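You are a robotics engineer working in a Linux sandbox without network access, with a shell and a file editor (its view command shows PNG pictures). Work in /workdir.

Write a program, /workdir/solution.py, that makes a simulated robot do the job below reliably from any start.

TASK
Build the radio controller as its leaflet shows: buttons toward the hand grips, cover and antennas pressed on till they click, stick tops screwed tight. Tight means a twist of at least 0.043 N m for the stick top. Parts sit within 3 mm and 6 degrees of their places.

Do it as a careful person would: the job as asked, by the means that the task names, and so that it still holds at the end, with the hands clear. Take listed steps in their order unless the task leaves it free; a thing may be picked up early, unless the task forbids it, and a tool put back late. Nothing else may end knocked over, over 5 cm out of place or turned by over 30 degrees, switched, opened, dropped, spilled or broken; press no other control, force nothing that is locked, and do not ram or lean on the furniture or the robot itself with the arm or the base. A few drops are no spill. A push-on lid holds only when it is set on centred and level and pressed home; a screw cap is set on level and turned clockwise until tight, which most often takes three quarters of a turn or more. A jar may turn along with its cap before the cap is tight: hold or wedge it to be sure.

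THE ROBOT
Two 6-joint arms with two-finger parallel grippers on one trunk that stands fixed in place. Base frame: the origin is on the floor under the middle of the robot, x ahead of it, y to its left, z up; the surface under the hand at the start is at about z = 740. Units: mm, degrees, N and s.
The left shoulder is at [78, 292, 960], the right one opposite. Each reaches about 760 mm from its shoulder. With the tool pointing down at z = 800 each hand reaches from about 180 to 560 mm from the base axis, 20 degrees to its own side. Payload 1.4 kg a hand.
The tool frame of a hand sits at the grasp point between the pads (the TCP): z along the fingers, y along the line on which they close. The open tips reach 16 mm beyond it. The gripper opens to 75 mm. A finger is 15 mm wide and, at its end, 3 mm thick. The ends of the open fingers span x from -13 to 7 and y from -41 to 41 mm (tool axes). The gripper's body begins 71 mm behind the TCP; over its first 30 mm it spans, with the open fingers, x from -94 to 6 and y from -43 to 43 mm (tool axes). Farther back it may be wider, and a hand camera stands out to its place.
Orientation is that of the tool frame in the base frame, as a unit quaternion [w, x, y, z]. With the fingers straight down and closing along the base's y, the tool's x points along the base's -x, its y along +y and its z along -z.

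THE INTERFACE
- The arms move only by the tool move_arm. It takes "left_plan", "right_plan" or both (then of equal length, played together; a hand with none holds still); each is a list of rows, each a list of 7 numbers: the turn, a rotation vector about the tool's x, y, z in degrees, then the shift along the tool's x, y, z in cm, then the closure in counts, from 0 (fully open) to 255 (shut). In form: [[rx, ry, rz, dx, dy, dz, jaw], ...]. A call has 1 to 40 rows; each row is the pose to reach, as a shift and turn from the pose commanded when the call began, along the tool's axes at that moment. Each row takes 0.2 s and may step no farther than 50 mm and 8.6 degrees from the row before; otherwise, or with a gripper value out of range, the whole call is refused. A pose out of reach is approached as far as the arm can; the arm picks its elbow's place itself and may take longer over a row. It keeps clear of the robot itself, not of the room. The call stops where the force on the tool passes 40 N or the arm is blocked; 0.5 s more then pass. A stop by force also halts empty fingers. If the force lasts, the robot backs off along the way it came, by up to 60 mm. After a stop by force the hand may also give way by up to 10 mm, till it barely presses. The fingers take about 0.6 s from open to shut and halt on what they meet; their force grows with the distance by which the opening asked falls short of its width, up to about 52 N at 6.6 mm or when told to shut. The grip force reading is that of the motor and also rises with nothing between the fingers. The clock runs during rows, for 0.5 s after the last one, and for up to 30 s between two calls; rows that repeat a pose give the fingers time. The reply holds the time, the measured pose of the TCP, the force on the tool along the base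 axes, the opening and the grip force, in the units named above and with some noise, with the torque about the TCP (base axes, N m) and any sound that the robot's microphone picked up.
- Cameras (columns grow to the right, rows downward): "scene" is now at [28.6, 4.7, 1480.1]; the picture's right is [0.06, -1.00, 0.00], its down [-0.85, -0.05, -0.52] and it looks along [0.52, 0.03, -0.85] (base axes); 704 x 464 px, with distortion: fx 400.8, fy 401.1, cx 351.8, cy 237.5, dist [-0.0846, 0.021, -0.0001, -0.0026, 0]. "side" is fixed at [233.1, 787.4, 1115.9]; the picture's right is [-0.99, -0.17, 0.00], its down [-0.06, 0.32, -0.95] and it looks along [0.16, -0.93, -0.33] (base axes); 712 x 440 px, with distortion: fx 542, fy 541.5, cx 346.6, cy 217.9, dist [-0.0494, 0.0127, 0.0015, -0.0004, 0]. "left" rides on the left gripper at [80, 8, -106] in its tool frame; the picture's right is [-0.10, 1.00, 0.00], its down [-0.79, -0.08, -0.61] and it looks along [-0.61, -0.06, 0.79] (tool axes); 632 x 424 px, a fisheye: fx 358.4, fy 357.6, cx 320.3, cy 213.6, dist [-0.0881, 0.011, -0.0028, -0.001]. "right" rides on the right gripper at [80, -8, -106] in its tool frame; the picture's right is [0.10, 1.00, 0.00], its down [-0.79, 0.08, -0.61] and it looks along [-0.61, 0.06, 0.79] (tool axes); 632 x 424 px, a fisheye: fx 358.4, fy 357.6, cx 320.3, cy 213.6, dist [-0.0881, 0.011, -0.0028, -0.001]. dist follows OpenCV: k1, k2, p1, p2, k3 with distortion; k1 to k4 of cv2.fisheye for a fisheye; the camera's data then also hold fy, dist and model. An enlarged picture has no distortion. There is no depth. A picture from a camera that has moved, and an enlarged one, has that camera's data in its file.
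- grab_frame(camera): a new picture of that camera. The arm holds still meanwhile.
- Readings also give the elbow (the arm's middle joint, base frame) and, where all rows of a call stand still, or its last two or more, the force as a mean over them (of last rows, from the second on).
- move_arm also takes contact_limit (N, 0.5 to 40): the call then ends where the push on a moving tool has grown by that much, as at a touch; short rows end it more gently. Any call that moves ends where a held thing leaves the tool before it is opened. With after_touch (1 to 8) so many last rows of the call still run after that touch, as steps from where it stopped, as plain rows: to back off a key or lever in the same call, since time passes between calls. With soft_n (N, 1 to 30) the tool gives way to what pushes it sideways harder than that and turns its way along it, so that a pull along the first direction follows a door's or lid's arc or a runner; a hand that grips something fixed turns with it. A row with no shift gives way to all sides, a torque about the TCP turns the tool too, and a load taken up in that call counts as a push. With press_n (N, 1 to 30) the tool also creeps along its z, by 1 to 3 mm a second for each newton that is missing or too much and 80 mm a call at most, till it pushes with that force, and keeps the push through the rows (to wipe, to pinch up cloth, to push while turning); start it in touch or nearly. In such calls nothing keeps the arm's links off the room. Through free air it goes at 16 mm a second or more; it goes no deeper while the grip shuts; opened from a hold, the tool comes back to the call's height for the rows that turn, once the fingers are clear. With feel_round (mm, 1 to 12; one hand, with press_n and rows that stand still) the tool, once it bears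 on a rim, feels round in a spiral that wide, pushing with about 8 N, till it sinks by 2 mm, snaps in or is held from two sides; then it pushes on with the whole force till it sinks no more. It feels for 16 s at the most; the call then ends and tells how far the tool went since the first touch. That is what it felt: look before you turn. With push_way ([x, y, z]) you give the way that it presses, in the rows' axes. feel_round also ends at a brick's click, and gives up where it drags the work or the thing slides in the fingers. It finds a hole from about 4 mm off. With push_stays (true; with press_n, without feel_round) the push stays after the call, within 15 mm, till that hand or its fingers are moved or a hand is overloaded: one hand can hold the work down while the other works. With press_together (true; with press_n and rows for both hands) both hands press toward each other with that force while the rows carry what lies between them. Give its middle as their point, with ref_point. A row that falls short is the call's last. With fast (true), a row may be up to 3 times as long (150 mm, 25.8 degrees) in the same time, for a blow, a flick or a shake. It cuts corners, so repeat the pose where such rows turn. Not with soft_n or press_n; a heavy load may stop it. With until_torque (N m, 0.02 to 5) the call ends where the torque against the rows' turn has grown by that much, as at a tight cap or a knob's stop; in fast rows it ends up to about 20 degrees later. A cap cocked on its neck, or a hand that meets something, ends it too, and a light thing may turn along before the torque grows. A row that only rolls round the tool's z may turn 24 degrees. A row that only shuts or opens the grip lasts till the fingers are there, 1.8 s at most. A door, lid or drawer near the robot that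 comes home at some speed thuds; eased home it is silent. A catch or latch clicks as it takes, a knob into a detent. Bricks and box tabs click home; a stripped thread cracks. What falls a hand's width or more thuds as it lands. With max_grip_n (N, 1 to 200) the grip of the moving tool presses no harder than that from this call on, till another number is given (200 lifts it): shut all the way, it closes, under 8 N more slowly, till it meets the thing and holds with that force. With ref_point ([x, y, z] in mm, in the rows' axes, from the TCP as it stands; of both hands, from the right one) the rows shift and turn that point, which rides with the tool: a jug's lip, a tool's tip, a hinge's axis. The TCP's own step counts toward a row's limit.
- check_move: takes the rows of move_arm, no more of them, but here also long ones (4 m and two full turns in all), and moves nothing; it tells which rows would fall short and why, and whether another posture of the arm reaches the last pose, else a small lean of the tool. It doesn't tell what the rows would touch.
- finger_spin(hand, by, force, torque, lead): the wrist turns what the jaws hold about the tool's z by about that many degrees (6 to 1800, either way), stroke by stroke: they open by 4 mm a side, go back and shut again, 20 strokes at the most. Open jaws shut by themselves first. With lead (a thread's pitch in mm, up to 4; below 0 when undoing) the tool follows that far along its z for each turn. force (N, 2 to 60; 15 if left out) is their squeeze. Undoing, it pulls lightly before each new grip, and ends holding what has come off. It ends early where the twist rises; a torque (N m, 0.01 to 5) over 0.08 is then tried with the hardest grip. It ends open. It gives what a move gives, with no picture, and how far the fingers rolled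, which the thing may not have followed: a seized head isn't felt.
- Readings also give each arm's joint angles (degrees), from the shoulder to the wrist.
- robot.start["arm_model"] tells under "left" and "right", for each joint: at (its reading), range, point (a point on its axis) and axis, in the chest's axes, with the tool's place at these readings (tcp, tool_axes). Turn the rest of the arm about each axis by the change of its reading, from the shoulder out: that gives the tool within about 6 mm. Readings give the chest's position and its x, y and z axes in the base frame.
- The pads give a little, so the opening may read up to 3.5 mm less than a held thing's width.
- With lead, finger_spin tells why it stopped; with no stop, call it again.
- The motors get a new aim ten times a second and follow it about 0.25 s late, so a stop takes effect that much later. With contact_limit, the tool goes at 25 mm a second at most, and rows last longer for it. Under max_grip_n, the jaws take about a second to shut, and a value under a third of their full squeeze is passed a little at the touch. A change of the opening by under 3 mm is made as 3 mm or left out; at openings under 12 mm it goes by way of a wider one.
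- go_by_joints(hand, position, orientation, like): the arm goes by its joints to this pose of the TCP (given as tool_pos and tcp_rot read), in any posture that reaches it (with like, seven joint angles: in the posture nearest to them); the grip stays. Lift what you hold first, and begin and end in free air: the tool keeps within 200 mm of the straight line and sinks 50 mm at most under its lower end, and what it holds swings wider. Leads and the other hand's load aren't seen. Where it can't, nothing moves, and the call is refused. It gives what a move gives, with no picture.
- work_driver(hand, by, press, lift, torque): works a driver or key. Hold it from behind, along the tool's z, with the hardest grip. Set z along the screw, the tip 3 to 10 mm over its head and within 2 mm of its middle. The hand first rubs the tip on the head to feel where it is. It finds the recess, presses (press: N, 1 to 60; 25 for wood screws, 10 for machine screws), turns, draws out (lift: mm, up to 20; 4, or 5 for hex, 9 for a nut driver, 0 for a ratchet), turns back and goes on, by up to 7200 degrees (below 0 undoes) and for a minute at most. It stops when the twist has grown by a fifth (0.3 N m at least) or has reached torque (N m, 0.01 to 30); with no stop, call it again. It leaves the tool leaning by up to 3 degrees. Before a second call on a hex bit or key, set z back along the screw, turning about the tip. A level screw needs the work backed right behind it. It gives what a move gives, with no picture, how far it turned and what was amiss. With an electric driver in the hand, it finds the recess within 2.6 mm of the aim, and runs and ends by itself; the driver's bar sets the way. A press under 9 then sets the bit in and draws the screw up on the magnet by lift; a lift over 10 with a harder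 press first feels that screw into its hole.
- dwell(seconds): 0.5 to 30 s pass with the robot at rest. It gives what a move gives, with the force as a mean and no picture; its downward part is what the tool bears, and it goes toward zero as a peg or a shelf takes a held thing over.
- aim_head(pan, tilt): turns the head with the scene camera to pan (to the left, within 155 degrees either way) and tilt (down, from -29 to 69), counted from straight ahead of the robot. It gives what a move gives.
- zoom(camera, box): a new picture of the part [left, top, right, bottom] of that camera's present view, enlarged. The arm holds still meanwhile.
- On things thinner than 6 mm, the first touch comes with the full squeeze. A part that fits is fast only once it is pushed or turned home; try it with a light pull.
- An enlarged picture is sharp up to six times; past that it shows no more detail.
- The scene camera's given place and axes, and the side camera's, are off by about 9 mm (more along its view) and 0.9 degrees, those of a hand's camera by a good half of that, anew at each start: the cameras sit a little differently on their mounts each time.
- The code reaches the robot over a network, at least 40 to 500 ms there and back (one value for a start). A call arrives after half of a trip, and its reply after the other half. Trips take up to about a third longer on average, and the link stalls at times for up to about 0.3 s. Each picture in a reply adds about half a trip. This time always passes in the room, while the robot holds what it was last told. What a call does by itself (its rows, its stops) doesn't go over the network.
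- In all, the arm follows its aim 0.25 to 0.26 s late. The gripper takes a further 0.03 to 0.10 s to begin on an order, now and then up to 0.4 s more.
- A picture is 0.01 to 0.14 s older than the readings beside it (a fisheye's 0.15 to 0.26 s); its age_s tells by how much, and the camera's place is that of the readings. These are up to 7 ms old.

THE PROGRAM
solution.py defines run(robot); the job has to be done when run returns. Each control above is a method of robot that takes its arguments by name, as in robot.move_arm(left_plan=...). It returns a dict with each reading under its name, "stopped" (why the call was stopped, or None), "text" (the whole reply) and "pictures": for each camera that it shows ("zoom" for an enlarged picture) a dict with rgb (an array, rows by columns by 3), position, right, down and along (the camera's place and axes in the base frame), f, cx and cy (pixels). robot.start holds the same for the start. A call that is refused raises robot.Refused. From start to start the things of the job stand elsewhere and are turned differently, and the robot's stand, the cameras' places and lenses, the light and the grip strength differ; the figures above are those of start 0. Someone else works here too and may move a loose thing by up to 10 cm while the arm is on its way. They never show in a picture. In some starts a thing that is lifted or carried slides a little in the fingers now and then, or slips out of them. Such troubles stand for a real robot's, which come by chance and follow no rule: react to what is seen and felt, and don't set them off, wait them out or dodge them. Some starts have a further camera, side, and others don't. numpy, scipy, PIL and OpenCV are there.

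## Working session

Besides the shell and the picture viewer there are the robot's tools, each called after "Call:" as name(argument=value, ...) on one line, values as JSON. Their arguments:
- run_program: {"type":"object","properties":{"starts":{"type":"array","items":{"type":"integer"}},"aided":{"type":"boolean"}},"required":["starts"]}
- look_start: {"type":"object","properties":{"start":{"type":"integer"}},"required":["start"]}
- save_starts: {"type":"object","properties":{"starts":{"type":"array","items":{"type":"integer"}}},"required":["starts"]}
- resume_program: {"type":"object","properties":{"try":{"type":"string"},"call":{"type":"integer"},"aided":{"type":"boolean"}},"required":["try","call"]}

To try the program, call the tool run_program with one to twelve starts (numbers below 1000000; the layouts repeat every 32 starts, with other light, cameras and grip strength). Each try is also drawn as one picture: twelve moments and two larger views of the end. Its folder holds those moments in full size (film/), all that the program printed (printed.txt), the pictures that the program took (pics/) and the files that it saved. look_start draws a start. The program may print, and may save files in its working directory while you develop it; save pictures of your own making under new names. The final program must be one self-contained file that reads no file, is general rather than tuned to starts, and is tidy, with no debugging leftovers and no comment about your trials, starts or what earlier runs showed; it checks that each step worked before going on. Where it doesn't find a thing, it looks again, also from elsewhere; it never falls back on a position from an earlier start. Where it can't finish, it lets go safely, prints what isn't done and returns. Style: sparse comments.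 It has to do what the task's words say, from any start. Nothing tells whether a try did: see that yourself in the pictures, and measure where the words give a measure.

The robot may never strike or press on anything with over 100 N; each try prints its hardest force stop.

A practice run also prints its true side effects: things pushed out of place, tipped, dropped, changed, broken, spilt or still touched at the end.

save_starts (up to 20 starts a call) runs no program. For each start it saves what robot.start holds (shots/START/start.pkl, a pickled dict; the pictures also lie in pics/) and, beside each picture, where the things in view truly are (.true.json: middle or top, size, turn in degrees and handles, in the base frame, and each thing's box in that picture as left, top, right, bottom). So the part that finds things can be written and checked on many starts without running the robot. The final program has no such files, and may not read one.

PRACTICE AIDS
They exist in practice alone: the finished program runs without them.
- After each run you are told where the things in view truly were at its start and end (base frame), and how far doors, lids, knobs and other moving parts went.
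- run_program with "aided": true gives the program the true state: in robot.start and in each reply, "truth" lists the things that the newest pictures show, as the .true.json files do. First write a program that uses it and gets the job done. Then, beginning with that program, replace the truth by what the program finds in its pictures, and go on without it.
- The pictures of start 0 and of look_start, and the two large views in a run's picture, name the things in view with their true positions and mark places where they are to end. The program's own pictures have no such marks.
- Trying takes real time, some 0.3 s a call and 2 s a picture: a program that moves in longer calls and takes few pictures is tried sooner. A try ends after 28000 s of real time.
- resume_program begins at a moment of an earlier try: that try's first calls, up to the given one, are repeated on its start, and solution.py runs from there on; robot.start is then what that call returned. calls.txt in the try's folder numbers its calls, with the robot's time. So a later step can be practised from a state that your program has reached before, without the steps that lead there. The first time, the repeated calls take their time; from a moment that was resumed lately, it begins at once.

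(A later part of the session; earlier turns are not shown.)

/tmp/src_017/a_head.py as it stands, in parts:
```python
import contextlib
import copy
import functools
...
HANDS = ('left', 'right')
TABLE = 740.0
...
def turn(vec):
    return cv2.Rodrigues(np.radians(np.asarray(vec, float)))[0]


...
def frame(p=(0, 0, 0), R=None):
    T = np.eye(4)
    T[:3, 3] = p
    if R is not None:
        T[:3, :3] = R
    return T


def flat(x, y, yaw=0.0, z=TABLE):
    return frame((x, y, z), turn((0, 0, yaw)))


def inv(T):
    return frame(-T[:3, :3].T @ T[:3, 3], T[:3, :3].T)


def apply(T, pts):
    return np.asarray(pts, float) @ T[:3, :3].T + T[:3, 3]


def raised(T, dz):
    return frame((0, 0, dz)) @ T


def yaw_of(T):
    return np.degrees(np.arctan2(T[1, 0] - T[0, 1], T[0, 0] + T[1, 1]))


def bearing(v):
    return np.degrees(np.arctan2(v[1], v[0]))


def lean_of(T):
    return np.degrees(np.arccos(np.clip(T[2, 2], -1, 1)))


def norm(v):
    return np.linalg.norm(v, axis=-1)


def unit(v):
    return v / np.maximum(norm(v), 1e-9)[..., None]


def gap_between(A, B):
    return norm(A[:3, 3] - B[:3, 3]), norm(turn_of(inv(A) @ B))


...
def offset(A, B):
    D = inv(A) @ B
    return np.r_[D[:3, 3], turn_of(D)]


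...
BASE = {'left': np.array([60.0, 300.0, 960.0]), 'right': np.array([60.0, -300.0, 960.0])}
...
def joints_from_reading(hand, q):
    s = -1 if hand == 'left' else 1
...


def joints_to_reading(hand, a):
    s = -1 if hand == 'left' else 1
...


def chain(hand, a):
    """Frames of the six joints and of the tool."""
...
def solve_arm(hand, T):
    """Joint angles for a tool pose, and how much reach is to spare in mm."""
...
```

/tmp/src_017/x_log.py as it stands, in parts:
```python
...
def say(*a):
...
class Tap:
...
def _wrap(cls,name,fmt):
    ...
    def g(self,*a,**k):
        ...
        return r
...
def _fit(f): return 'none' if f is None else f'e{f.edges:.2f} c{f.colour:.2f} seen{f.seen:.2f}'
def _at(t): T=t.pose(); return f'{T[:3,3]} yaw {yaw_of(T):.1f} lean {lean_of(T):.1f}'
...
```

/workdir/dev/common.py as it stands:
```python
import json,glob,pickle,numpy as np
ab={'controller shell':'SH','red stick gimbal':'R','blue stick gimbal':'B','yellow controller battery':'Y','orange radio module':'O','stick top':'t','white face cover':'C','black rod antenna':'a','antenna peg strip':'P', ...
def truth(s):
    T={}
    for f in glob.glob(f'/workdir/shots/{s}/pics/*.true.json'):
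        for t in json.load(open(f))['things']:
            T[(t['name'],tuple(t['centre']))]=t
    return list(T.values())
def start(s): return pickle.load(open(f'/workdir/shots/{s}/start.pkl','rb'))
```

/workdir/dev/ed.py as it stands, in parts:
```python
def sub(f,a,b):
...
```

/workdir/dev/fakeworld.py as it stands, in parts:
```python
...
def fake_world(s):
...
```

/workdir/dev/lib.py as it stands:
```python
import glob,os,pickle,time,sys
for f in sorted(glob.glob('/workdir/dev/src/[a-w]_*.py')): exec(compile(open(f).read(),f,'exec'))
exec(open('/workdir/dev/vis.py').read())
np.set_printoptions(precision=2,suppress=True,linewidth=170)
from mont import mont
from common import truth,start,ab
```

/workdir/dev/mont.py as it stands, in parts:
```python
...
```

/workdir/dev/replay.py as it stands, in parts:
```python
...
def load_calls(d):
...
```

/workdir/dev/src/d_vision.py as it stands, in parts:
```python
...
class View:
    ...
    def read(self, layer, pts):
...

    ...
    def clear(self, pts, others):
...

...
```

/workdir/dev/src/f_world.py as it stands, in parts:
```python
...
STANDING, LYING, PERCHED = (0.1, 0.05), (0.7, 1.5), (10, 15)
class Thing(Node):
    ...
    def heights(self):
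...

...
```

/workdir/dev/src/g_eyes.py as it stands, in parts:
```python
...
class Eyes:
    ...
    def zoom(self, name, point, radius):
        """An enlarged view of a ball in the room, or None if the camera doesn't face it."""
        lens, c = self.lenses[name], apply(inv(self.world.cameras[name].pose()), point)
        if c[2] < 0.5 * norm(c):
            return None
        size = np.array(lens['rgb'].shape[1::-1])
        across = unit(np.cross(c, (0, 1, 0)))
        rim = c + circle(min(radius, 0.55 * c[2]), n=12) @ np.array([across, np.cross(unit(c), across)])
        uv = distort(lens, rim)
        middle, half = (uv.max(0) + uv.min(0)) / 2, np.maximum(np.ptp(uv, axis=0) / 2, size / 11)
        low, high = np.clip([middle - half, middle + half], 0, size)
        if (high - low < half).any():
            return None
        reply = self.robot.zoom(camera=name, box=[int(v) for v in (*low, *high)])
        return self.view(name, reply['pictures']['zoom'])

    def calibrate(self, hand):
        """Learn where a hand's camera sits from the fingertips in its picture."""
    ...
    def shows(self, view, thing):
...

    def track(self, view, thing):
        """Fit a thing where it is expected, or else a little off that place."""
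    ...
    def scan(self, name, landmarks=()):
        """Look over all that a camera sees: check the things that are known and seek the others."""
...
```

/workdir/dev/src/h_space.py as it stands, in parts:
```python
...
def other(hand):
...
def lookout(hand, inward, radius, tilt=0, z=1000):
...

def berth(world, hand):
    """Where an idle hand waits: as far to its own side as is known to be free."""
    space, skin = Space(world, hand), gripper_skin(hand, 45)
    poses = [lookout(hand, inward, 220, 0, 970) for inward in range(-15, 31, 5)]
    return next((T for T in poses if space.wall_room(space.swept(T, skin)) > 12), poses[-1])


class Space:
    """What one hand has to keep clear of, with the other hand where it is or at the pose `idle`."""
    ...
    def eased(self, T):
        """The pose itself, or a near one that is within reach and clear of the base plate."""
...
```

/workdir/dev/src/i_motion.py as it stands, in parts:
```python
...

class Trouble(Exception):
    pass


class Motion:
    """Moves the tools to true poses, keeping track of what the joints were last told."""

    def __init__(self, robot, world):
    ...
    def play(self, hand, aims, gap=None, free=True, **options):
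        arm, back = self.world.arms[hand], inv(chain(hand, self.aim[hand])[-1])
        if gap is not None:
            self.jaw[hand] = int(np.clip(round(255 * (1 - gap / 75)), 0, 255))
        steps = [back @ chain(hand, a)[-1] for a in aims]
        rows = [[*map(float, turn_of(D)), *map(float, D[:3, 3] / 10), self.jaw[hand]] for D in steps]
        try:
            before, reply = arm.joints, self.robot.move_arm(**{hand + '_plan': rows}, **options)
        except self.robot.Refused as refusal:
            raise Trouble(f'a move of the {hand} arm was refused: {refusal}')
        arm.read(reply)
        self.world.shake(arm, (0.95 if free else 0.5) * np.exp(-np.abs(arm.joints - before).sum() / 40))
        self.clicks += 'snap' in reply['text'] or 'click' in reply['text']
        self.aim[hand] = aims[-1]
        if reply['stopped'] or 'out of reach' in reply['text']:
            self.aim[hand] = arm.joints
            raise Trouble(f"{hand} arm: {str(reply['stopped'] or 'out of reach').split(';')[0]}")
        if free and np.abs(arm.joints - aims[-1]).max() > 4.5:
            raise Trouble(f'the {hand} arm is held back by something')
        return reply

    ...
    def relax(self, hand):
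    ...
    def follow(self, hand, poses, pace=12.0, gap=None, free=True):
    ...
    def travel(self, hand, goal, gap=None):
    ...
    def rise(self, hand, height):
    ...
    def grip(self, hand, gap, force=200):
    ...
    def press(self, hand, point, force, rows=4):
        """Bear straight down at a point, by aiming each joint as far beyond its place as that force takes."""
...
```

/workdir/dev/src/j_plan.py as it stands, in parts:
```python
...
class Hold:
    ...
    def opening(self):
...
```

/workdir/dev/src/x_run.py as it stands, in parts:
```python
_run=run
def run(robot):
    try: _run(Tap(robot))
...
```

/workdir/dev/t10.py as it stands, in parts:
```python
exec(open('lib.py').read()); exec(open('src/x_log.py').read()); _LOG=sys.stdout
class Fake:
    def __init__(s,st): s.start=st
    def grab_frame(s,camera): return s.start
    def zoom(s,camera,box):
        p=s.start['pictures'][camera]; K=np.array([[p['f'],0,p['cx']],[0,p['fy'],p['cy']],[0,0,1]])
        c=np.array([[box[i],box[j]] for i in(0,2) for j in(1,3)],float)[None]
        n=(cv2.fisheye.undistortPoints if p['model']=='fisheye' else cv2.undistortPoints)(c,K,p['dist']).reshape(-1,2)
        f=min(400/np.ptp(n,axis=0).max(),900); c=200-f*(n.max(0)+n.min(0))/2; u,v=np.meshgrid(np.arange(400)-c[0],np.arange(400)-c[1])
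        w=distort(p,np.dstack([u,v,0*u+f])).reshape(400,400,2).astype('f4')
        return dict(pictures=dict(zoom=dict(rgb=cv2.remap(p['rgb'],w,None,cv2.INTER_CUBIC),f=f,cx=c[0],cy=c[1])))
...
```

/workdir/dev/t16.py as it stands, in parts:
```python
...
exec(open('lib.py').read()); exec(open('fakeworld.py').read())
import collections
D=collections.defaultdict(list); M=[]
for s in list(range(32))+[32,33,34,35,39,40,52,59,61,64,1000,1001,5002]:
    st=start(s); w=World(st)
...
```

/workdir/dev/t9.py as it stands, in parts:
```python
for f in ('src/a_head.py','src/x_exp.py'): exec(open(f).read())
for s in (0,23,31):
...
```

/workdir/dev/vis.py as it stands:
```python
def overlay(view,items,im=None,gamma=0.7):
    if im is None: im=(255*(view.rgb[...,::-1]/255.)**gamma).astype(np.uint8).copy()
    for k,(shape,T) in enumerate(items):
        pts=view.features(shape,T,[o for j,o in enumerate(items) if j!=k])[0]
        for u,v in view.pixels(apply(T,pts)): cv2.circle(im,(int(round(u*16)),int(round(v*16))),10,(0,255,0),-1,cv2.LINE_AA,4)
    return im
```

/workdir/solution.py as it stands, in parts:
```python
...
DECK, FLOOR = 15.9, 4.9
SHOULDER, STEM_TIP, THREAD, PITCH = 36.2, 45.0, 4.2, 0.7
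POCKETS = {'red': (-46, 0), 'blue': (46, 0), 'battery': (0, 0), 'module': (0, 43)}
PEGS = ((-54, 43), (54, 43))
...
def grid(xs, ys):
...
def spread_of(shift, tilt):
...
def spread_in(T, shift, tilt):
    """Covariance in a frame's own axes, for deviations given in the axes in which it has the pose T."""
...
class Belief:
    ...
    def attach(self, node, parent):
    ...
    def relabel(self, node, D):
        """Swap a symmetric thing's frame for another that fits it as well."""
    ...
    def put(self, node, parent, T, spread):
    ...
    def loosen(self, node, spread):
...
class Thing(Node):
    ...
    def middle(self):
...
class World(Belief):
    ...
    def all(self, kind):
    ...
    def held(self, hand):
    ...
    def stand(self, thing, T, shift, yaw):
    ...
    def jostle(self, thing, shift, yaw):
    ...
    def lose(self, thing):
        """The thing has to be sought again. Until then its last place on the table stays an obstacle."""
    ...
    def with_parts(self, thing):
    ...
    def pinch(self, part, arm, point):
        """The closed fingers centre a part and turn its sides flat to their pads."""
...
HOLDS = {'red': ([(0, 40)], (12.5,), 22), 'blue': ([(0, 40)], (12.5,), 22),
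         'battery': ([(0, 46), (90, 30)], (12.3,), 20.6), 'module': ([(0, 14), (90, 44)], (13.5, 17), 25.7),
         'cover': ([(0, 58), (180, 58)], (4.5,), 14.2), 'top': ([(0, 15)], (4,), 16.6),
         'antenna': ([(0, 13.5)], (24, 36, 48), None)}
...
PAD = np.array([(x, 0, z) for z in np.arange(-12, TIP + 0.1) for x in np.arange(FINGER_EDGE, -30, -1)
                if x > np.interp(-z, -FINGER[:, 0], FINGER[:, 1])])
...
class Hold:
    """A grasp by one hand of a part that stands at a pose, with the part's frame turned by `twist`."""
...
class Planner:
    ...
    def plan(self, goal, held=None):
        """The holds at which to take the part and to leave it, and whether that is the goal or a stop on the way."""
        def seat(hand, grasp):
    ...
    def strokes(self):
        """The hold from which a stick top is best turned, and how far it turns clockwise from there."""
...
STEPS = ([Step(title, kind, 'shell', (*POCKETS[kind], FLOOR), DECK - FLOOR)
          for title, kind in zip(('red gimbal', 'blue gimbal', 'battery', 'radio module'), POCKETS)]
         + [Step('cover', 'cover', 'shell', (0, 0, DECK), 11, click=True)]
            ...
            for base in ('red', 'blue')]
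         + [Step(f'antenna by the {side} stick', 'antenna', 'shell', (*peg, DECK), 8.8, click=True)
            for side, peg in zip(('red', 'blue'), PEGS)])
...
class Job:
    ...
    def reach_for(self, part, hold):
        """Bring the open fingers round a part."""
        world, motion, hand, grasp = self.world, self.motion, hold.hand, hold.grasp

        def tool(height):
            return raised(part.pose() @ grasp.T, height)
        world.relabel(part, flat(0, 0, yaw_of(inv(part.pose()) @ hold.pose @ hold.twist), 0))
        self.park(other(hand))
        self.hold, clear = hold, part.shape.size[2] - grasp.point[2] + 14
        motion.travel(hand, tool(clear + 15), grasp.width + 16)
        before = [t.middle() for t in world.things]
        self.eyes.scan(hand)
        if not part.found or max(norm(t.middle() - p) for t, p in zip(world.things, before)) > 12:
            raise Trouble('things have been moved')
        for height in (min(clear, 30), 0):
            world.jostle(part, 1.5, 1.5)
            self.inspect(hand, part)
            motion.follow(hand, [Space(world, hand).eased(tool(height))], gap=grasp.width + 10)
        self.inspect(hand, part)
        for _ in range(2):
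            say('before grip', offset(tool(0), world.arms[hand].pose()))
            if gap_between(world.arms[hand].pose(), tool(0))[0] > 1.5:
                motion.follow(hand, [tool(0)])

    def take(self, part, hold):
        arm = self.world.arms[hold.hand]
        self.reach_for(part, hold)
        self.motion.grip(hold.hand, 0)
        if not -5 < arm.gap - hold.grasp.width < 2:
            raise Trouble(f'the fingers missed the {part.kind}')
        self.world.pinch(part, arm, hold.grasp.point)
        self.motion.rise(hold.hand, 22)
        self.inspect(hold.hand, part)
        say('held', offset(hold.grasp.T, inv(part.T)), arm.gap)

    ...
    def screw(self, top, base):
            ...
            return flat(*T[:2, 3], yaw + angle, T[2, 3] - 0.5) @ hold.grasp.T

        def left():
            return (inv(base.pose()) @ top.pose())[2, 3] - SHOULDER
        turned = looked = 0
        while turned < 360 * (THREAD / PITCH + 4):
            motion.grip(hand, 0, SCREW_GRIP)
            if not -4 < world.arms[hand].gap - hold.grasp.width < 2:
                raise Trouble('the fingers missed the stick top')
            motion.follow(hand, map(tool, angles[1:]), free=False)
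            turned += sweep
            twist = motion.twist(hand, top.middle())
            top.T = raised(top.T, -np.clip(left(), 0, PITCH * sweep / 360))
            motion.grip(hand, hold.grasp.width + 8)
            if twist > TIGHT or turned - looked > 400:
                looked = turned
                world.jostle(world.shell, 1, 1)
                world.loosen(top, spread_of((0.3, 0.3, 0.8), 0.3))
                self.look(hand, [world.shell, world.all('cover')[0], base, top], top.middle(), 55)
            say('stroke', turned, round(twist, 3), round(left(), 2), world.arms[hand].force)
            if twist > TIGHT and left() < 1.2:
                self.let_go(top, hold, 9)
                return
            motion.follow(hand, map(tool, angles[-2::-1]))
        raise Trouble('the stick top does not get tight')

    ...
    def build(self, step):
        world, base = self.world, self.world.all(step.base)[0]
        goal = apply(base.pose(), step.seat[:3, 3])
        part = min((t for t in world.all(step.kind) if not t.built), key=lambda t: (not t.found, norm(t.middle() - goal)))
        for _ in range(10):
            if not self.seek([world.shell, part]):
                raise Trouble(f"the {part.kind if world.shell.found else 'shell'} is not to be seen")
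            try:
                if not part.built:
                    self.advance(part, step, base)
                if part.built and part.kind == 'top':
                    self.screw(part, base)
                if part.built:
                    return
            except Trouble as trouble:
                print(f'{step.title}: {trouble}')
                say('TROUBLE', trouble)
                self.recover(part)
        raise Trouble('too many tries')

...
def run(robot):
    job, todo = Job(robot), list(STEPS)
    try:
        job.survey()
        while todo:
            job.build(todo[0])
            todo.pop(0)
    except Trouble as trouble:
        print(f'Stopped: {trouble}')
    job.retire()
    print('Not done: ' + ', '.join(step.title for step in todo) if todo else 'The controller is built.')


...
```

```bash
cd /workdir/dev; python3 - <<'E'
exec(open('lib.py').read()); exec(open('replay.py').read())
for d,ks,key in (('017_start9',range(79,112),'B'),('017_start9',range(186,194),'C'),('017_start3',range(166,173),'Y'),('017_start9',range(339,346),'t')):
    C=load_calls(d); print(d)
    for k in ks:
        n,a,r=C[k]
        if n!='move_arm':
            for t in r.get('truth') or []:
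                if ab.get(t['name'])==key: print(k,'    ',t['centre'],t['yaw'],t.get('tilt'))
            continue
        h='left' if 'left_plan' in a else 'right'
        print(k,h,len(a[h+'_plan']),r['t'],r[h+'_tool_pos'],r[h+'_finger_gap'],r[h+'_grip_force'],r['stopped'])
E
```

```text
017_start9
79      [292.0, 281.0, 762.0] 121.0 0
80 left 2 63.3 [290.7, 280.2, 766.4] 38.9 53.0 None
81 left 5 65.2 [291.0, 279.8, 788.5] 6.4 53.1 stopped in row 5 (left hand): the held thing left the tool; the commanded pose is now the measured one
82 left 8 67.6 [290.6, 280.3, 838.3] 6.4 52.8 None
83 left 14 71.3 [377.0, 201.5, 804.9] 6.4 53.2 None
84      [380.0, 205.0, 779.0] 35.0 1
85 left 2 72.9 [377.0, 200.5, 803.1] 6.4 53.0 None
86      [380.0, 205.0, 778.0] 34.0 1
87 left 1 74.4 [376.9, 200.0, 803.7] 6.4 52.8 None
88      [380.0, 205.0, 778.0] 35.0 1
89 left 1 75.8 [377.1, 199.8, 803.8] 6.4 52.9 None
90 left 1 76.8 [377.0, 199.8, 803.7] 6.4 53.3 None
91 left 1 77.7 [377.4, 199.3, 803.9] 6.4 52.6 None
92 left 3 79.0 [377.4, 199.2, 802.5] 6.4 53.3 None
93      [380.0, 204.0, 778.0] 35.0 2
94 left 2 80.7 [377.6, 198.8, 804.3] 6.4 53.7 None
95      [380.0, 203.0, 778.0] 35.0 2
96 left 1 82.0 [382.0, 194.9, 806.2] 6.4 52.9 None
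97      [385.0, 199.0, 780.0] 35.0 0
98 left 1 83.4 [380.2, 195.3, 806.3] 6.4 52.8 None
99 left 1 84.3 [381.3, 194.8, 807.2] 6.4 52.5 None
100 left 1 85.2 [381.1, 194.2, 807.2] 6.4 53.1 None
101 left 4 86.7 [383.0, 194.6, 804.1] 6.4 53.3 None
102      [386.0, 197.0, 778.0] 35.0 1
103 left 2 88.3 [379.0, 196.4, 812.3] 6.4 52.7 None
104      [382.0, 199.0, 785.0] 35.0 0
105 left 1 89.8 [380.1, 196.6, 806.9] 6.4 52.6 None
106      [382.0, 199.0, 781.0] 35.0 0
107 left 1 91.2 [379.6, 197.8, 807.9] 6.4 52.9 None
108 left 4 92.8 [379.7, 198.7, 797.2] 6.4 53.0 None
109 left 2 93.9 [379.3, 197.9, 793.6] 6.4 53.0 None
110      [382.0, 201.0, 768.0] 35.0 1
111 left 4 95.9 [379.2, 197.5, 793.2] 6.4 53.1 None
017_start9
186      [348.0, 98.0, 747.0] -41.0 0
187 left 2 185.2 [342.0, 90.7, 759.5] 57.1 53.4 None
188 left 5 187.0 [342.1, 91.9, 781.1] 57.1 53.0 None
189      [348.0, 98.0, 768.0] -41.0 0
190 left 12 191.0 [395.4, 55.7, 781.8] 0.0 37.1 stopped in row 11 (left hand): the held thing left the tool; the commanded pose is now the measured one
191 left 9 193.5 [395.3, 55.2, 839.9] 0.0 37.2 None
192      [382.0, 68.0, 747.0] 11.0 0
193      [382.0, 68.0, 747.0] 11.0 0
017_start3
166 left 4 154.9 [294.4, -12.0, 769.5] 39.9 0.1 None
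167      [299.0, -4.0, 750.0] -31.0 0
168 left 2 156.2 [294.5, -12.2, 769.7] 29.1 59.7 None
169 left 5 157.8 [295.2, -11.7, 791.9] 0.0 45.7 stopped in row 5 (left hand): the held thing left the tool; the commanded pose is now the measured one
170 left 8 159.9 [295.6, -11.4, 840.0] 0.0 46.2 None
171      [297.0, -3.0, 750.0] -28.0 0
172      [297.0, -3.0, 750.0] -28.0 0
017_start9
339      [458.0, 254.0, 790.0] -134.0 0
339      [227.0, 223.0, 749.0] 93.0 0
340 left 30 537.0 [462.8, 255.8, 801.8] 22.6 0.0 None
341 left 5 539.1 [463.0, 256.3, 802.0] 13.9 21.4 None
342 left 30 543.6 [468.8, 247.1, 803.2] 0.0 28.9 stopped in row 17 (left hand): the held thing left the tool; the commanded pose is now the measured one
343 left 6 545.5 [466.7, 247.2, 841.1] 0.0 29.4 None
344 left 16 550.0 [458.0, 254.0, 835.6] 31.0 0.0 None
345      [457.0, 254.0, 790.0] -132.0 0
345      [227.0, 223.0, 749.0] 93.0 0
```

```bash
cd /workdir; grep -h "NOTE" runs/*/log.txt | grep -v "as a mean" | sed 's/^\[[0-9]*\] //; s/[0-9.-]\+/#/g' | sort | uniq -c | sort -rn | head -20 | cut -c1-330; grep -rh "leant" runs/*/*.txt | head -3 | cut -c1-300
cd dev; python3 - <<'E'
# which things were moved by the other person: jumps >15 mm of things far from both tools
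exec(open('lib.py').read()); exec(open('replay.py').read())
for d in sorted(os.listdir('../runs')):
    if not d.startswith(('016','017')): continue
    C=load_calls(d); last={}; out=[]; shut=-9
    for k,(n,a,r) in enumerate(C):
        if isinstance(r,str): continue
        if max(r.get('left_grip_force',0),r.get('right_grip_force',0))>10: shut=k
        for t in r.get('truth') or []:
            key=ab.get(t['name'])
            if key is None or key in 'ta': continue
            c=np.array(t['centre'])
            if key in last and norm(c-last[key][0])>15 and (shut<last[key][1] or key in('SH','P')): out.append(f"{key}@{last[key][1]}-{k} t={r.get('t',0):.0f} d={norm(c-last[key][0]):.0f} dyaw={t['yaw']-last[key][2]:.0f}")
            last[key]=(c,k,t['yaw'])
    print(d,out)
E
```

```text
     28 NOTE move_arm ['heard: snap']
      6 NOTE move_arm ['right hand out of reach, approached as far as the arm can: row # (row #: the arm would meet the other arm; short by # mm and # degrees)']
      5 NOTE move_arm ['the right forearm leant on something, up to # N']
      4 NOTE move_arm ['stopped in row # (left hand): the held thing left the tool; the commanded pose is now the measured one']
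      4 NOTE move_arm ["right hand out of reach, approached as far as the arm can: row # (row #: the arm would meet the robot's body; short by # mm and # degrees)"]
      2 NOTE check_move ["left hand would fall short: row #, #, #, #, #, #, #, #, #, #, #, #, # (row #: the arm would meet the robot's body; short by # mm and # degrees; no clear posture reaches the last pose from here)"]
      1 NOTE check_move ["left hand would fall short: row #, #, #, #, #, #, #, #, #, #, #, #, #, #, #, #, #, #, #, #, #, #, #, #, #, #, #, #, #, #, # (row #: the arm would meet the robot's body; short by # mm and # degrees; no clear posture reaches the last pose from here)"]
      1 NOTE check_move ["left hand would fall short: row #, #, #, #, #, #, #, #, #, #, #, #, #, #, #, #, #, #, # (row #: the arm would meet the robot's body; short by # mm and # degrees; no clear posture reaches the last pose from here)"]
      1 NOTE check_move ["left hand would fall short: row #, #, #, #, #, #, #, #, #, #, #, #, #, #, #, #, #, # (row #: the arm would meet the robot's body; short by # mm and # degrees; no clear posture reaches the last pose from here)"]
[192] NOTE move_arm ['the right forearm leant on something, up to 10 N']
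[194] NOTE move_arm ['the right forearm leant on something, up to 4 N']
[196] NOTE move_arm ['the right forearm leant on something, up to 5 N']
016_start0 ['R@41-42 t=33 d=63 dyaw=5', 'R@42-43 t=0 d=38 dyaw=4']
016_start15 []
016_start31 ['C@91-92 t=90 d=79 dyaw=0']
017_start0 []
017_start10 []
017_start11 []
017_start14 ['SH@111-112 t=133 d=21 dyaw=-2']
017_start15 []
017_start16 ['C@145-146 t=174 d=63 dyaw=2']
017_start17 ['R@34-35 t=24 d=53 dyaw=-3']
017_start3 ['SH@117-118 t=106 d=25 dyaw=2']
017_start4 []
017_start5 ['O@121-122 t=127 d=67 dyaw=0', 'O@122-123 t=0 d=27 dyaw=0']
017_start6 []
017_start9 ['O@144-145 t=140 d=63 dyaw=0']
```

```bash
cd /workdir/dev; cat > src/k_job.py <<'E'


# --------------------------------------------------------------------- job

LOOKOUTS = ((30, 260), (25, 380, 20), (55, 330), (0, 260), (0, 380, 20), (45, 420, 20), (-25, 300))
# Pushes in N, tried one after another.
REST, SLIDE, CLICK = (4,), (4, 8, 14), (8, 16, 22, 28, 33)
# Grip in N on a stick top, and the twist in N m that it must show, with a margin for the joints' friction.
SCREW_GRIP, TIGHT = 25, 0.075


class Step:
    """A part goes to a seat on a base, which it first touches `entry` mm above the seat."""

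    def __init__(self, title, kind, base, seat, entry, pushes):
        self.title, self.kind, self.base, self.seat, self.entry, self.pushes = title, kind, base, flat(*seat), entry, pushes
        self.part, self.tries = None, 0

    def goal(self, part):
        """The seat's pose, turned as near to the part as fits."""
        T, period = self.base.pose() @ self.seat, part.shape.period or 1e-6
        return T @ flat(0, 0, period * round(yaw_of(inv(T) @ part.pose()) / period), 0)

    def error(self, part):
        return offset(self.goal(part), part.pose())

    def within(self, height, lean):
        error = self.error(self.part)
        return norm(error[:2]) < 2.2 and -THREAD - 2 < error[2] < height and norm(error[3:]) < lean

    def entered(self):
        return self.within(self.entry - 2.3, 9)

    def seated(self):
        return self.within(1.8, 4)

    def done(self):
        return self.part is not None and self.part.built and (self.part.fast or self.pushes is SLIDE)


def steps_of_leaflet(world):
    shell, sides, depth = world.shell, ('red', 'blue'), DECK - FLOOR
    steps = [Step(f'{side} gimbal', side, shell, (*POCKETS[side], 0, FLOOR), depth, SLIDE) for side in sides]
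    steps += [Step('battery', 'battery', shell, (*POCKETS['battery'], 90, FLOOR), depth, SLIDE),
              Step('radio module', 'module', shell, (*POCKETS['module'], 0, FLOOR), depth, SLIDE),
              Step('cover', 'cover', shell, (0, 0, 0, DECK), 11, CLICK)]
    steps += [Step(f'top of the {side} stick', 'top', world.all(side)[0], (0, 0, 0, SHOULDER + THREAD),
                   STEM_TIP - SHOULDER - THREAD, REST) for side in sides]
    return steps + [Step(f'antenna by the {side} stick', 'antenna', shell, (*peg, 0, DECK), 8.8, CLICK)
                    for side, peg in zip(sides, PEGS)]


class Job:
    def __init__(self, robot):
        self.world = World(robot.start)
        self.eyes, self.motion = Eyes(robot, self.world), Motion(robot, self.world)
        self.steps = steps_of_leaflet(self.world)
        self.hold = self.origin = None

    def todo(self):
        return [step for step in self.steps if not step.done()]

    def park(self, hand):
        goal = berth(self.world, hand)
        if gap_between(self.world.arms[hand].pose(), goal)[0] > 25:
            self.motion.travel(hand, goal)

    def viewpoints(self, thing):
        """Cameras to look with: as they stand, then from near the thing's last place, then from all round."""
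        yield from self.world.cameras
        places = [(hand, lookout(hand, *place)) for place, hand in grid(LOOKOUTS, HANDS)]
        if thing.placed:
            hands = sorted(HANDS, key=lambda hand: norm(thing.middle() - BASE[hand]))
            places[:0] = [(hand, lookout_over(hand, thing.middle())) for hand in hands]
        for hand, pose in places:
            try:
                self.park(other(hand))
                self.motion.travel(hand, pose)
            except Trouble:
                continue
            yield from (hand, 'scene')

    def survey(self):
        world, landmarks = self.world, (self.world.shell, self.world.cover)
        for hand in HANDS:
            self.eyes.calibrate(hand)
        for camera in ('scene', *HANDS):
            self.eyes.scan(camera, landmarks)
        for hand in HANDS:
            with contextlib.suppress(Trouble):
                self.motion.travel(hand, lookout(hand, *LOOKOUTS[0]), 45)
            self.eyes.calibrate(hand)
        for camera in ('scene', *HANDS):
            self.eyes.scan(camera, landmarks)
        with contextlib.suppress(Stuck):
            self.seek(world.things)

    def seek(self, needed):
        """Look from one place after another till the needed things are found."""
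        things = self.world.things
        for n, camera in enumerate(self.viewpoints(min(needed, key=lambda t: t.found))):
            self.eyes.scan(camera)
            if all(t.found for t in (things if n < 2 else needed)):
                return
            for thing in needed:
                thing.astray |= n > 2 and thing.placed and not thing.found and thing.kind in HOLDS
        raise Stuck(f'the {min(needed, key=lambda t: t.found).kind} is not to be seen')

    def watch(self, camera, point, radius):
        """Track the shell and the parts in and over it. Each gets 1 if it fits, or else minus the share that should show."""
        world, view, signs = self.world, self.eyes.zoom(camera, point, radius), collections.defaultdict(int)
        for thing in filter(None, world.with_parts(world.shell) + [world.held(camera)]) if view else ():
            share = self.eyes.shows(view, thing)
            signs[thing] = 1 if share > 0.1 and self.eyes.track(view, thing) else -min(share, 1)
        return signs

    def sees(self, hand, part):
        if part.parent is self.world.shell:
            return self.watch(hand, part.middle(), part.shape.radius + 40)[part] > 0
        return bool(self.eyes.track(self.eyes.zoom(hand, part.middle(), part.shape.radius + 14), part))

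    def confirm(self, part):
        doubt = 0
        for camera in self.viewpoints(part):
            sign = self.watch(camera, part.middle(), part.shape.radius + 50)[part]
            doubt -= sign
            if sign > 0 or doubt > 2.5:
                return sign > 0
        return False

    def audit(self, camera, newest):
        """Check that the parts that have been put in sit in their seats."""
        signs = self.watch(camera, newest.middle(), 85)
        for step in self.steps:
            part = step.part
            if part and part.built and not (self.world.cover.built and part.kind in ('red', 'blue', 'battery')):
                if signs[part] < (1 if part is newest else -0.6) and not self.confirm(part):
                    self.world.lose(part)
                part.built = part.found and step.seated()
                if part is newest or not part.built:
                    say('RESULT', part.kind, step.error(part), part.found, part.built, part.fast)

    def headroom(self, part, tool):
        """How far the tool has to rise for the fingers to be clear of the part."""
        return max(part.heights().max() - apply(tool, PAD)[:, 2].min(), 0) + 8

    def reach_for(self, part, hold):
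        """Bring the open fingers round a part."""
        world, motion, hand, arm = self.world, self.motion, hold.hand, self.world.arms[hold.hand]

        def tool(height):
            return raised(part.pose() @ hold.grasp.T, height)

        def look():
            if not self.sees(hand, part):
                if part.parent is world.room:
                    world.lose(part)
                raise Trouble(f'the {part.kind} is not seen where it was')
        world.relabel(part, flat(0, 0, yaw_of(inv(part.pose()) @ hold.pose @ hold.twist), 0))
        self.park(other(hand))
        self.hold, clear = hold, self.headroom(part, tool(0))
        motion.travel(hand, tool(clear + 15), hold.opening())
        before = [t.middle() for t in world.things]
        self.eyes.scan(hand)
        if not part.found or max(norm(t.middle() - p) for t, p in zip(world.things, before)) > 12:
            raise Trouble('things have been moved')
        for height in (clear, 0):
            world.jostle(world.shell if part.parent is world.shell else part, 1.5, 1.5)
            look()
            motion.follow(hand, [Space(world, hand).eased(tool(height))])
        look()
        for _ in range(2):
            say('before grip', offset(tool(0), arm.pose()))
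            if gap_between(arm.pose(), tool(0))[0] > 2:
                motion.follow(hand, [tool(0)])
        if gap_between(arm.pose(), tool(0))[0] > 5:
            raise Trouble(f'the fingers do not get round the {part.kind}')

    def take(self, step, hold):
        part, grasp, arm = step.part, hold.grasp, self.world.arms[hold.hand]
        self.reach_for(part, hold)
        self.motion.grip(hold.hand, 0)
        if not -5 < arm.gap - grasp.width < 2 + grasp.slack:
            raise Trouble(f'the fingers missed the {part.kind}')
        self.hold = self.origin = Hold(0, hold.hand, grasp, part.pose(), np.eye(4), hold.spare)
        entered = step.entered()
        self.world.pinch(part, arm, grasp)
        if entered:
            return self.push_home(step)
        part.fast = False
        self.motion.rise(hold.hand, 22)

    def in_hand(self, part):
        """The hold on a part as it now sits in the fingers. One that can't be made out is only fit to set it down."""
        hand, grasp, gap = self.hold.hand, copy.copy(self.hold.grasp), part.parent.gap
        if not self.sees(hand, part) or abs(gap + 1 - grasp.width) > 3:
            grasp.width, grasp.slack = gap + 1, 1
        say('held', offset(grasp.T, inv(part.T)), gap, grasp.slack)
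        if max(np.divide(gap_between(grasp.T, inv(part.T)), (4, 6))) > 1:
            grasp.T, grasp.slack = inv(part.T), min(grasp.slack, 1)
        return Hold(0, hand, grasp)

    def let_go(self, part):
        hand, arm = self.hold.hand, self.world.arms[self.hold.hand]
        self.motion.grip(hand, self.hold.grasp.width + self.hold.spare)
        self.motion.rise(hand, self.headroom(part, arm.pose()) + 8)

    def set_down(self, part):
        world, motion, hold, hand = self.world, self.motion, self.hold, self.hold.hand

        def tool(height):
            return raised(hold.pose @ hold.twist, height) @ inv(part.T)
        motion.travel(hand, tool(20))
        self.sees(hand, part)
        motion.follow(hand, [tool(-1)], 6, free=False)
        motion.press(hand, part.middle(), 2, 2)
        motion.relax(hand)
        world.stand(part, hold.pose, 3, 3, LYING if lean_of(hold.pose) > 3 else STANDING)
        self.let_go(part)
        if not self.sees(hand, part):
            part.astray = True
            world.lose(part)

    def look_at_seat(self, step, radius=60):
        part, shell = step.part, self.world.shell
        point = (part.pose()[:3, 3] + apply(step.goal(part), (0, 0, step.entry + 10))) / 2
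        signs = self.watch(self.hold.hand, point, max(radius, part.shape.radius + 15))
        if all(signs[thing] < 1 for thing in self.world.with_parts(shell)):
            self.world.lose(shell)
            raise Trouble('the shell is not seen where it was')

    def steer(self, step, height, pace, aside=(0, 0)):
        tool = step.goal(step.part) @ frame((*aside, height)) @ inv(step.part.T)
        self.motion.follow(self.hold.hand, [tool], pace, free=height > step.entry)

    def enter(self, step):
        """Guide a held part by sight into the mouth of its seat."""
        world, hold, part, entry = self.world, self.hold, step.part, step.entry
        height = STEM_TIP if part is world.cover else entry + 22
        self.motion.travel(hold.hand, raised(hold.pose @ hold.twist, height) @ inv(part.T))
        world.jostle(world.shell, 1.5, 1)
        self.look_at_seat(step, 100)
        for _ in range(4):
            for height in (10, 4):
                self.steer(step, entry + height, 8)
                self.look_at_seat(step)
                say('hover', height, step.error(part))
            self.steer(step, entry - 5, 3)
            for _ in range(3):
                say('in', step.error(part), part.parent.force)
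                if not step.entered():
                    self.steer(step, entry - 5, 1.5, -1.2 * unit(step.error(part)[:2]))
            world.jostle(world.shell, 0.5, 0.3)
            self.look_at_seat(step)
            say('seen', step.error(part))
            if step.entered():
                return
        raise Trouble(f'the {part.kind} does not find its seat')

    def push_home(self, step):
        world, motion, part, hand, clicks = self.world, self.motion, step.part, self.hold.hand, self.motion.clicks
        self.steer(step, min(step.error(part)[2], 0) - 1.5, 3)
        for force in step.pushes:
            motion.press(hand, part.middle(), force)
            say('press', force, part.parent.force, step.error(part))
            if step.pushes is not CLICK or force == CLICK[-1] and motion.clicks == clicks:
                motion.press(hand, part.middle(), 0.5)
                self.look_at_seat(step)
                say('depth', step.error(part))
                if step.error(part)[2] < 0.8:
                    part.fast = step.pushes is CLICK
                    break
            elif motion.clicks > clicks:
                part.fast = True
                motion.press(hand, part.middle(), 0.5)
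                break
        motion.relax(hand)
        world.put(part, world.shell, inv(world.shell.pose()) @ step.goal(part), spread_of(1.5, 2))
        self.let_go(part)
        world.jostle(world.shell, 1, 0.6)
        part.built = True
        self.audit(hand, part)
        if not part.built or step.pushes is CLICK and not part.fast:
            raise Trouble(f'the {part.kind} is not home yet')

    def screw(self, step):
        """Turn a stick top clockwise, stroke by stroke, till it is down and twice in a row takes the twist."""
        world, motion, top = self.world, self.motion, step.part
        hold, sweep = Planner(world, top).strokes()
        say('STROKES', hold.hand, hold.grasp.tilt, sweep, hold.cost)
        self.reach_for(top, hold)
        hand, angles = hold.hand, yaw_of(top.pose()) - np.linspace(0, sweep, sweep // 5 + 1)

        def tool(yaw):
            x, y, z = top.pose()[:3, 3]
            return flat(x, y, yaw, z - 0.5) @ hold.grasp.T

        def thread_left():
            return step.error(top)[2] + THREAD
        firm = looked = 0
        for turned in range(sweep, int(360 * (THREAD / PITCH + 4)), sweep):
            motion.grip(hand, 0, SCREW_GRIP)
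            if not -4 < world.arms[hand].gap - hold.grasp.width < 2:
                raise Trouble('the fingers missed the stick top')
            motion.follow(hand, map(tool, angles[1:]), free=False)
            twist = motion.twist(hand, top.middle())
            top.T = raised(top.T, -np.clip(thread_left(), 0, PITCH * sweep / 360))
            motion.grip(hand, hold.opening())
            if twist > TIGHT or turned - looked > 400:
                looked = turned
                world.jostle(world.shell, 1, 1)
                world.loosen(top, spread_of((0.3, 0.3, 0.8), 0.3))
                self.sees(hand, top)
            say('stroke', turned, round(twist, 3), round(thread_left(), 2), world.arms[hand].force)
            firm = firm + 1 if twist > TIGHT and thread_left() < 0.7 else 0
            if firm == 2:
                top.fast = True
                self.let_go(top)
                return self.audit(hand, top)
            motion.follow(hand, map(tool, angles[-2::-1]))
        raise Trouble('the stick top does not get tight')

    def deliver(self, step):
        """Bring a held part to its seat, or to a place from where it can be brought there, or else back."""
        part = step.part
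        if not self.world.shell.found:
            self.seek([self.world.shell])
        if not step.entered():
            way = Planner(self.world, part).plan(step.goal(part), self.in_hand(part))
            _, self.hold, final = way or (None, self.origin, False)
            say('PLAN leave', part.kind, final, bool(way), self.hold.cost, self.hold.pose[:3, 3])
            if not final:
                return self.set_down(part)
            self.enter(step)
        self.push_home(step)

    def advance(self, step):
        """Do the next thing that a step needs."""
        world = self.world
        if step.part and isinstance(step.part.parent, Arm):
            return self.deliver(step)
        self.hold = None
        parts = [step.part] if step.part and step.part.built else [t for t in world.all(step.kind) if not t.built]
        self.seek([world.shell] + parts)
        for part in sorted(parts, key=lambda t: norm(step.error(t)[:3])):
            step.part = part
            part.built = step.seated() and (part.fast or step.pushes is not CLICK)
            if part.built:
                world.attach(part, world.shell)
                return self.audit('scene', part) if step.done() else self.screw(step)
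            if way := Planner(world, part).plan(step.goal(part)):
                say('PLAN take', part.kind, way[0].hand, way[0].grasp.tilt, way[0].grasp.width, way[0].grasp.slack, way[2], way[0].cost, way[1].cost)
                return self.take(step, way[0])
        raise Trouble(f'there is no way to get hold of the {step.kind}')

    def recover(self, step):
        """After trouble, see what has become of the part, and draw the hand back."""
        world, motion, part, hand = self.world, self.motion, step.part, self.hold.hand
        arm = world.arms[hand]
        part.mishaps.append((hand, self.hold.tool()))
        motion.relax(hand)
        if part.parent is arm and arm.gap < 3:
            world.lose(part)
        elif part.parent is arm:
            if abs(arm.gap + 1 - self.hold.grasp.width) > 3:
                world.loosen(part, spread_in(part.T, (8, 1, 12), (3, 10, 5)))
                self.sees(hand, part)
            if step.entered():
                return
        elif motion.jaw[hand] == 255 and arm.gap > 3:
            motion.grip(hand, arm.gap + 8)
        motion.rise(hand, np.clip(TABLE + 80 - arm.pose()[2, 3], 12, 60))
        if part.built:
            self.audit(hand, part)

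    def assemble(self):
        while self.todo():
            step = self.todo()[0]
            step.tries += 1
            if step.tries > 30:
                raise Stuck(f'too many tries at the {step.title}')
            try:
                self.advance(step)
            except Trouble as trouble:
                print(f'{step.title}: {trouble}')
                say('TROUBLE', trouble)
                with contextlib.suppress(Trouble):
                    if self.hold:
                        self.recover(step)

    def retire(self):
        """Put down what is still held, and take the hands away."""
        for step in self.steps:
            with contextlib.suppress(Trouble):
                if step.part and isinstance(step.part.parent, Arm):
                    if step.entered():
                        self.world.attach(step.part, self.world.shell)
                        self.let_go(step.part)
                    else:
                        self.hold = self.origin
                        self.set_down(step.part)
        for hand in HANDS * 2:
            with contextlib.suppress(Trouble):
                self.park(hand)


def run(robot):
    job = Job(robot)
    try:
        job.survey()
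        job.assemble()
    except Stuck as reason:
        print(f'Stopped: {reason}.')
    finally:
        job.retire()
        todo = ', '.join(step.title for step in job.todo())
        print(f'Not done: {todo}.' if todo else 'The controller is built.')
E
python3 - <<'E'
from ed import *
sub('a_head.py','import contextlib\n','import collections\nimport contextlib\n')
sub('i_motion.py','''class Trouble(Exception):
    pass
''','''class Trouble(Exception):
    """Something went wrong that another try may mend."""


class Stuck(Exception):
    """The job can't be finished."""
''')
sub('i_motion.py','''        if free and np.abs(arm.joints - aims[-1]).max() > 4.5:
''','''        if free and (np.abs(arm.joints - aims[-1]).max() > 4.5 or 'leant on' in reply['text']):
''')
sub('h_space.py','''def berth(world, hand):''','''def lookout_over(hand, point):
    way = (point - BASE[hand])[:2]
    return lookout(hand, bearing(way) * (1 if hand == 'right' else -1), np.clip(norm(way) - 80, 260, 450), 0, 900)


def berth(world, hand):''')
sub('g_eyes.py','''        reply = self.robot.zoom(camera=name, box=[int(v) for v in (*low, *high)])
        return self.view(name, reply['pictures']['zoom'])
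''','''        with contextlib.suppress(self.robot.Refused):
            return self.view(name, self.robot.zoom(camera=name, box=[int(v) for v in (*low, *high)])['pictures']['zoom'])
''')
sub('x_log.py',"_run=run\n","_wrap(Eyes,'find_fallen',lambda s,r,n,v,t:f'{n} {t.kind} {t.found} {_at(t)}')\n_wrap(Eyes,'any_pose',lambda s,r,v,t,p,reach:f'{t.kind} {p} {_fit(r)}')\n_wrap(Planner,'plan',lambda s,r,*a:f'{bool(r)}')\n_wrap(Space,'route',lambda s,r,g,k:f'{s.hand} to {g[:3,3]} '+(f'n{len(r)} top {max(T[2,3] for T in r):.0f}' if r else 'NONE'))\n_run=run\n")
E
./mk.sh src/x_log.py src/x_run.py; python3 -m pyflakes ../solution.py 2>&1 | head; timeout 200 python3 t10.py 10 | grep -v match | cut -c1-150
```

```text
2146 ../solution.py
python3.13: No module named pyflakesTraceback (most recent call last):
  File "<stdin>", line 26, in <module>
  File "/workdir/dev/ed.py", line 2, in sub
    p='/workdir/dev/src/'+f; s=open(p).read(); assert s.count(a)==1,(f,a,s.count(a)); open(p,'w').write(s.replace(a,b))
                                                      ^^^^^^^^^^^^^
AssertionError: ('x_log.py', '_run=run\n', 0)
Traceback (most recent call last):
  File "/workdir/dev/t10.py", line 13, in <module>
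    for h in HANDS: e.calibrate(h)
                    ~~~~~~~~~~~^^^
  File "<string>", line 24, in g
  File "/workdir/dev/src/g_eyes.py", line 79, in calibrate
    view, shape = self.zoom(hand, arm.pose()[:3, 3], arm.gap / 2 + 28), fingertips_shape(arm.gap)
                  ~~~~~~~~~^^^^^^^^^^^^^^^^^^^^^^^^^^^^^^^^^^^^^^^^^^^
  File "/workdir/dev/src/g_eyes.py", line 73, in zoom
    with contextlib.suppress(self.robot.Refused):
                             ^^^^^^^^^^^^^^^^^^
AttributeError: 'Fake' object has no attribute 'Refused'
```

```bash
cd /workdir/dev; cat >> src/x_log.py <<'E'
_wrap(Eyes,'find_fallen',lambda s,r,n,v,t:f'{n} {t.kind} {t.found} {_at(t)}')
_wrap(Eyes,'any_pose',lambda s,r,v,t,p,reach:f'{t.kind} {p} {_fit(r)}')
_wrap(Planner,'plan',lambda s,r,*a:f'{bool(r)}')
_wrap(Space,'route',lambda s,r,g,k:f'{s.hand} to {g[:3,3]} '+(f'n{len(r)} top {max(T[2,3] for T in r):.0f}' if r else 'NONE'))
E
sed -i 's/^class Fake:/class Fake:\n    Refused=KeyError/' t10.py
cat > mock.py <<'E'
# kinematic dry run of the whole job with perfect sight: mock.py layouts...
exec(open('lib.py').read()); exec(open('fakeworld.py').read())
VERB=os.environ.get('V'); OUT=[]
def say(*a):
    if VERB: print(*a)
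    if a[0]=='PLAN take': OUT.append(f"{a[1][:3]}:{a[2][0]}{a[3]}{'~' if a[5] else ''}{'' if a[6] else '>'}")
    if a[0]=='TROUBLE': OUT.append(f'[{a[1]}]')
class Mock:
    class Refused(Exception): pass
    def __init__(s,st):
        s.start=st; s.r={k:v for k,v in st.items() if k!='pictures'}; s.t=0; s.n=0
        s.T={h:chain(h,joints_from_reading(h,st[h+'_joint angles']))[-1] for h in HANDS}
    def move_arm(s,**k):
        h='left' if 'left_plan' in k else 'right'; rows=k[h+'_plan']; T0=last=s.T[h]; assert 1<=len(rows)<=40
        for row in rows:
            T=T0@frame(np.array(row[3:6])*10,turn(row[:3])); d,a=gap_between(last,T); last=T
            if d>50 or a>8.6: raise s.Refused(f'step {d:.1f} {a:.1f}')
        s.T[h]=T; s.t+=0.2*len(rows)+0.8; s.n+=1
        gap=75*(1-row[6]/255) if row[6]<255 else s.job.hold.grasp.width-1
        s.r.update({h+'_joint angles':joints_to_reading(h,solve_arm(h,T)[0]),h+'_tool_pos':T[:3,3],h+'_finger_gap':gap,h+'_force':np.zeros(3),h+'_moment':np.array([0,0,.1]),'stopped':None,'text':''})
        return s.r
def press(s,hand,point,force,rows=4): s.clicks+=force>20
Motion.press=press; Eyes.zoom=lambda *a:True; Eyes.track=lambda *a:True; Eyes.shows=lambda *a:1; Eyes.scan=lambda *a:None; Eyes.calibrate=lambda *a:None
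def make(s):
    global World
    W=World; w=fake_world(s); r=Mock(start(s%32)); World=lambda st:w
    r.job=Job(r); World=W; return r,r.job,w
def go(r,j):
    import io
    OUT.clear(); t0=time.time()
    with contextlib.redirect_stdout(sys.stdout if VERB else io.StringIO()):
        try: j.survey(); j.assemble()
        except Stuck as e: OUT.append(f'STUCK {e}')
        j.retire()
    o=[x for k,x in enumerate(OUT) if x not in OUT[max(k-2,0):k] or x[0]!='[']
    return ' '.join(o)+f' | {r.t:.0f}s sim {time.time()-t0:.0f}s cpu'
if __name__=='__main__':
    for s in map(int,sys.argv[1:]):
        r,j,w=make(s); print(s,go(r,j),flush=True)
E
time python3 mock.py 0 3
```

```text
0 red:l-12 blu:l0 [the blue does not find its seat] bat:r30 [the fingers do not get round the battery] bat:r30 bat:r30 bat:l36 bat:r36> bat:r30 bat:l36 bat:r41> bat:r-12> bat:r30 bat:l36 bat:r41> bat:r30 bat:l36 bat:r23 bat:l36 bat:r51> bat:r-12> bat:r51> bat:l0 mod:r30 [the fingers do not get round the module] mod:r30 mod:r30 mod:r30 mod:r30 mod:r30 mod:r30 mod:r51> mod:l0 cov:l16 top:l0 [the top does not find its seat] top:r-12 ant:l36 [the fingers do not get round the antenna] ant:l36 ant:r36 ant:l36 ant:l36 ant:r36 ant:r41 | 1561s sim 46s cpu
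3 red:l0 blu:l0 bat:r23 bat:l0 bat:l0 [the battery does not find its seat] bat:r0 bat:r0 [the battery does not find its seat] bat:l0 mod:r8 [the module does not find its seat] mod:l0 cov:r16 [the cover does not find its seat] cov:l16 top:r0 top:l0 ant:l0 ant:r-12 [the antenna does not find its seat] | 1647s sim 27s cpu
real	1m14.401s
user	1m22.611s
sys	0m0.036s
```

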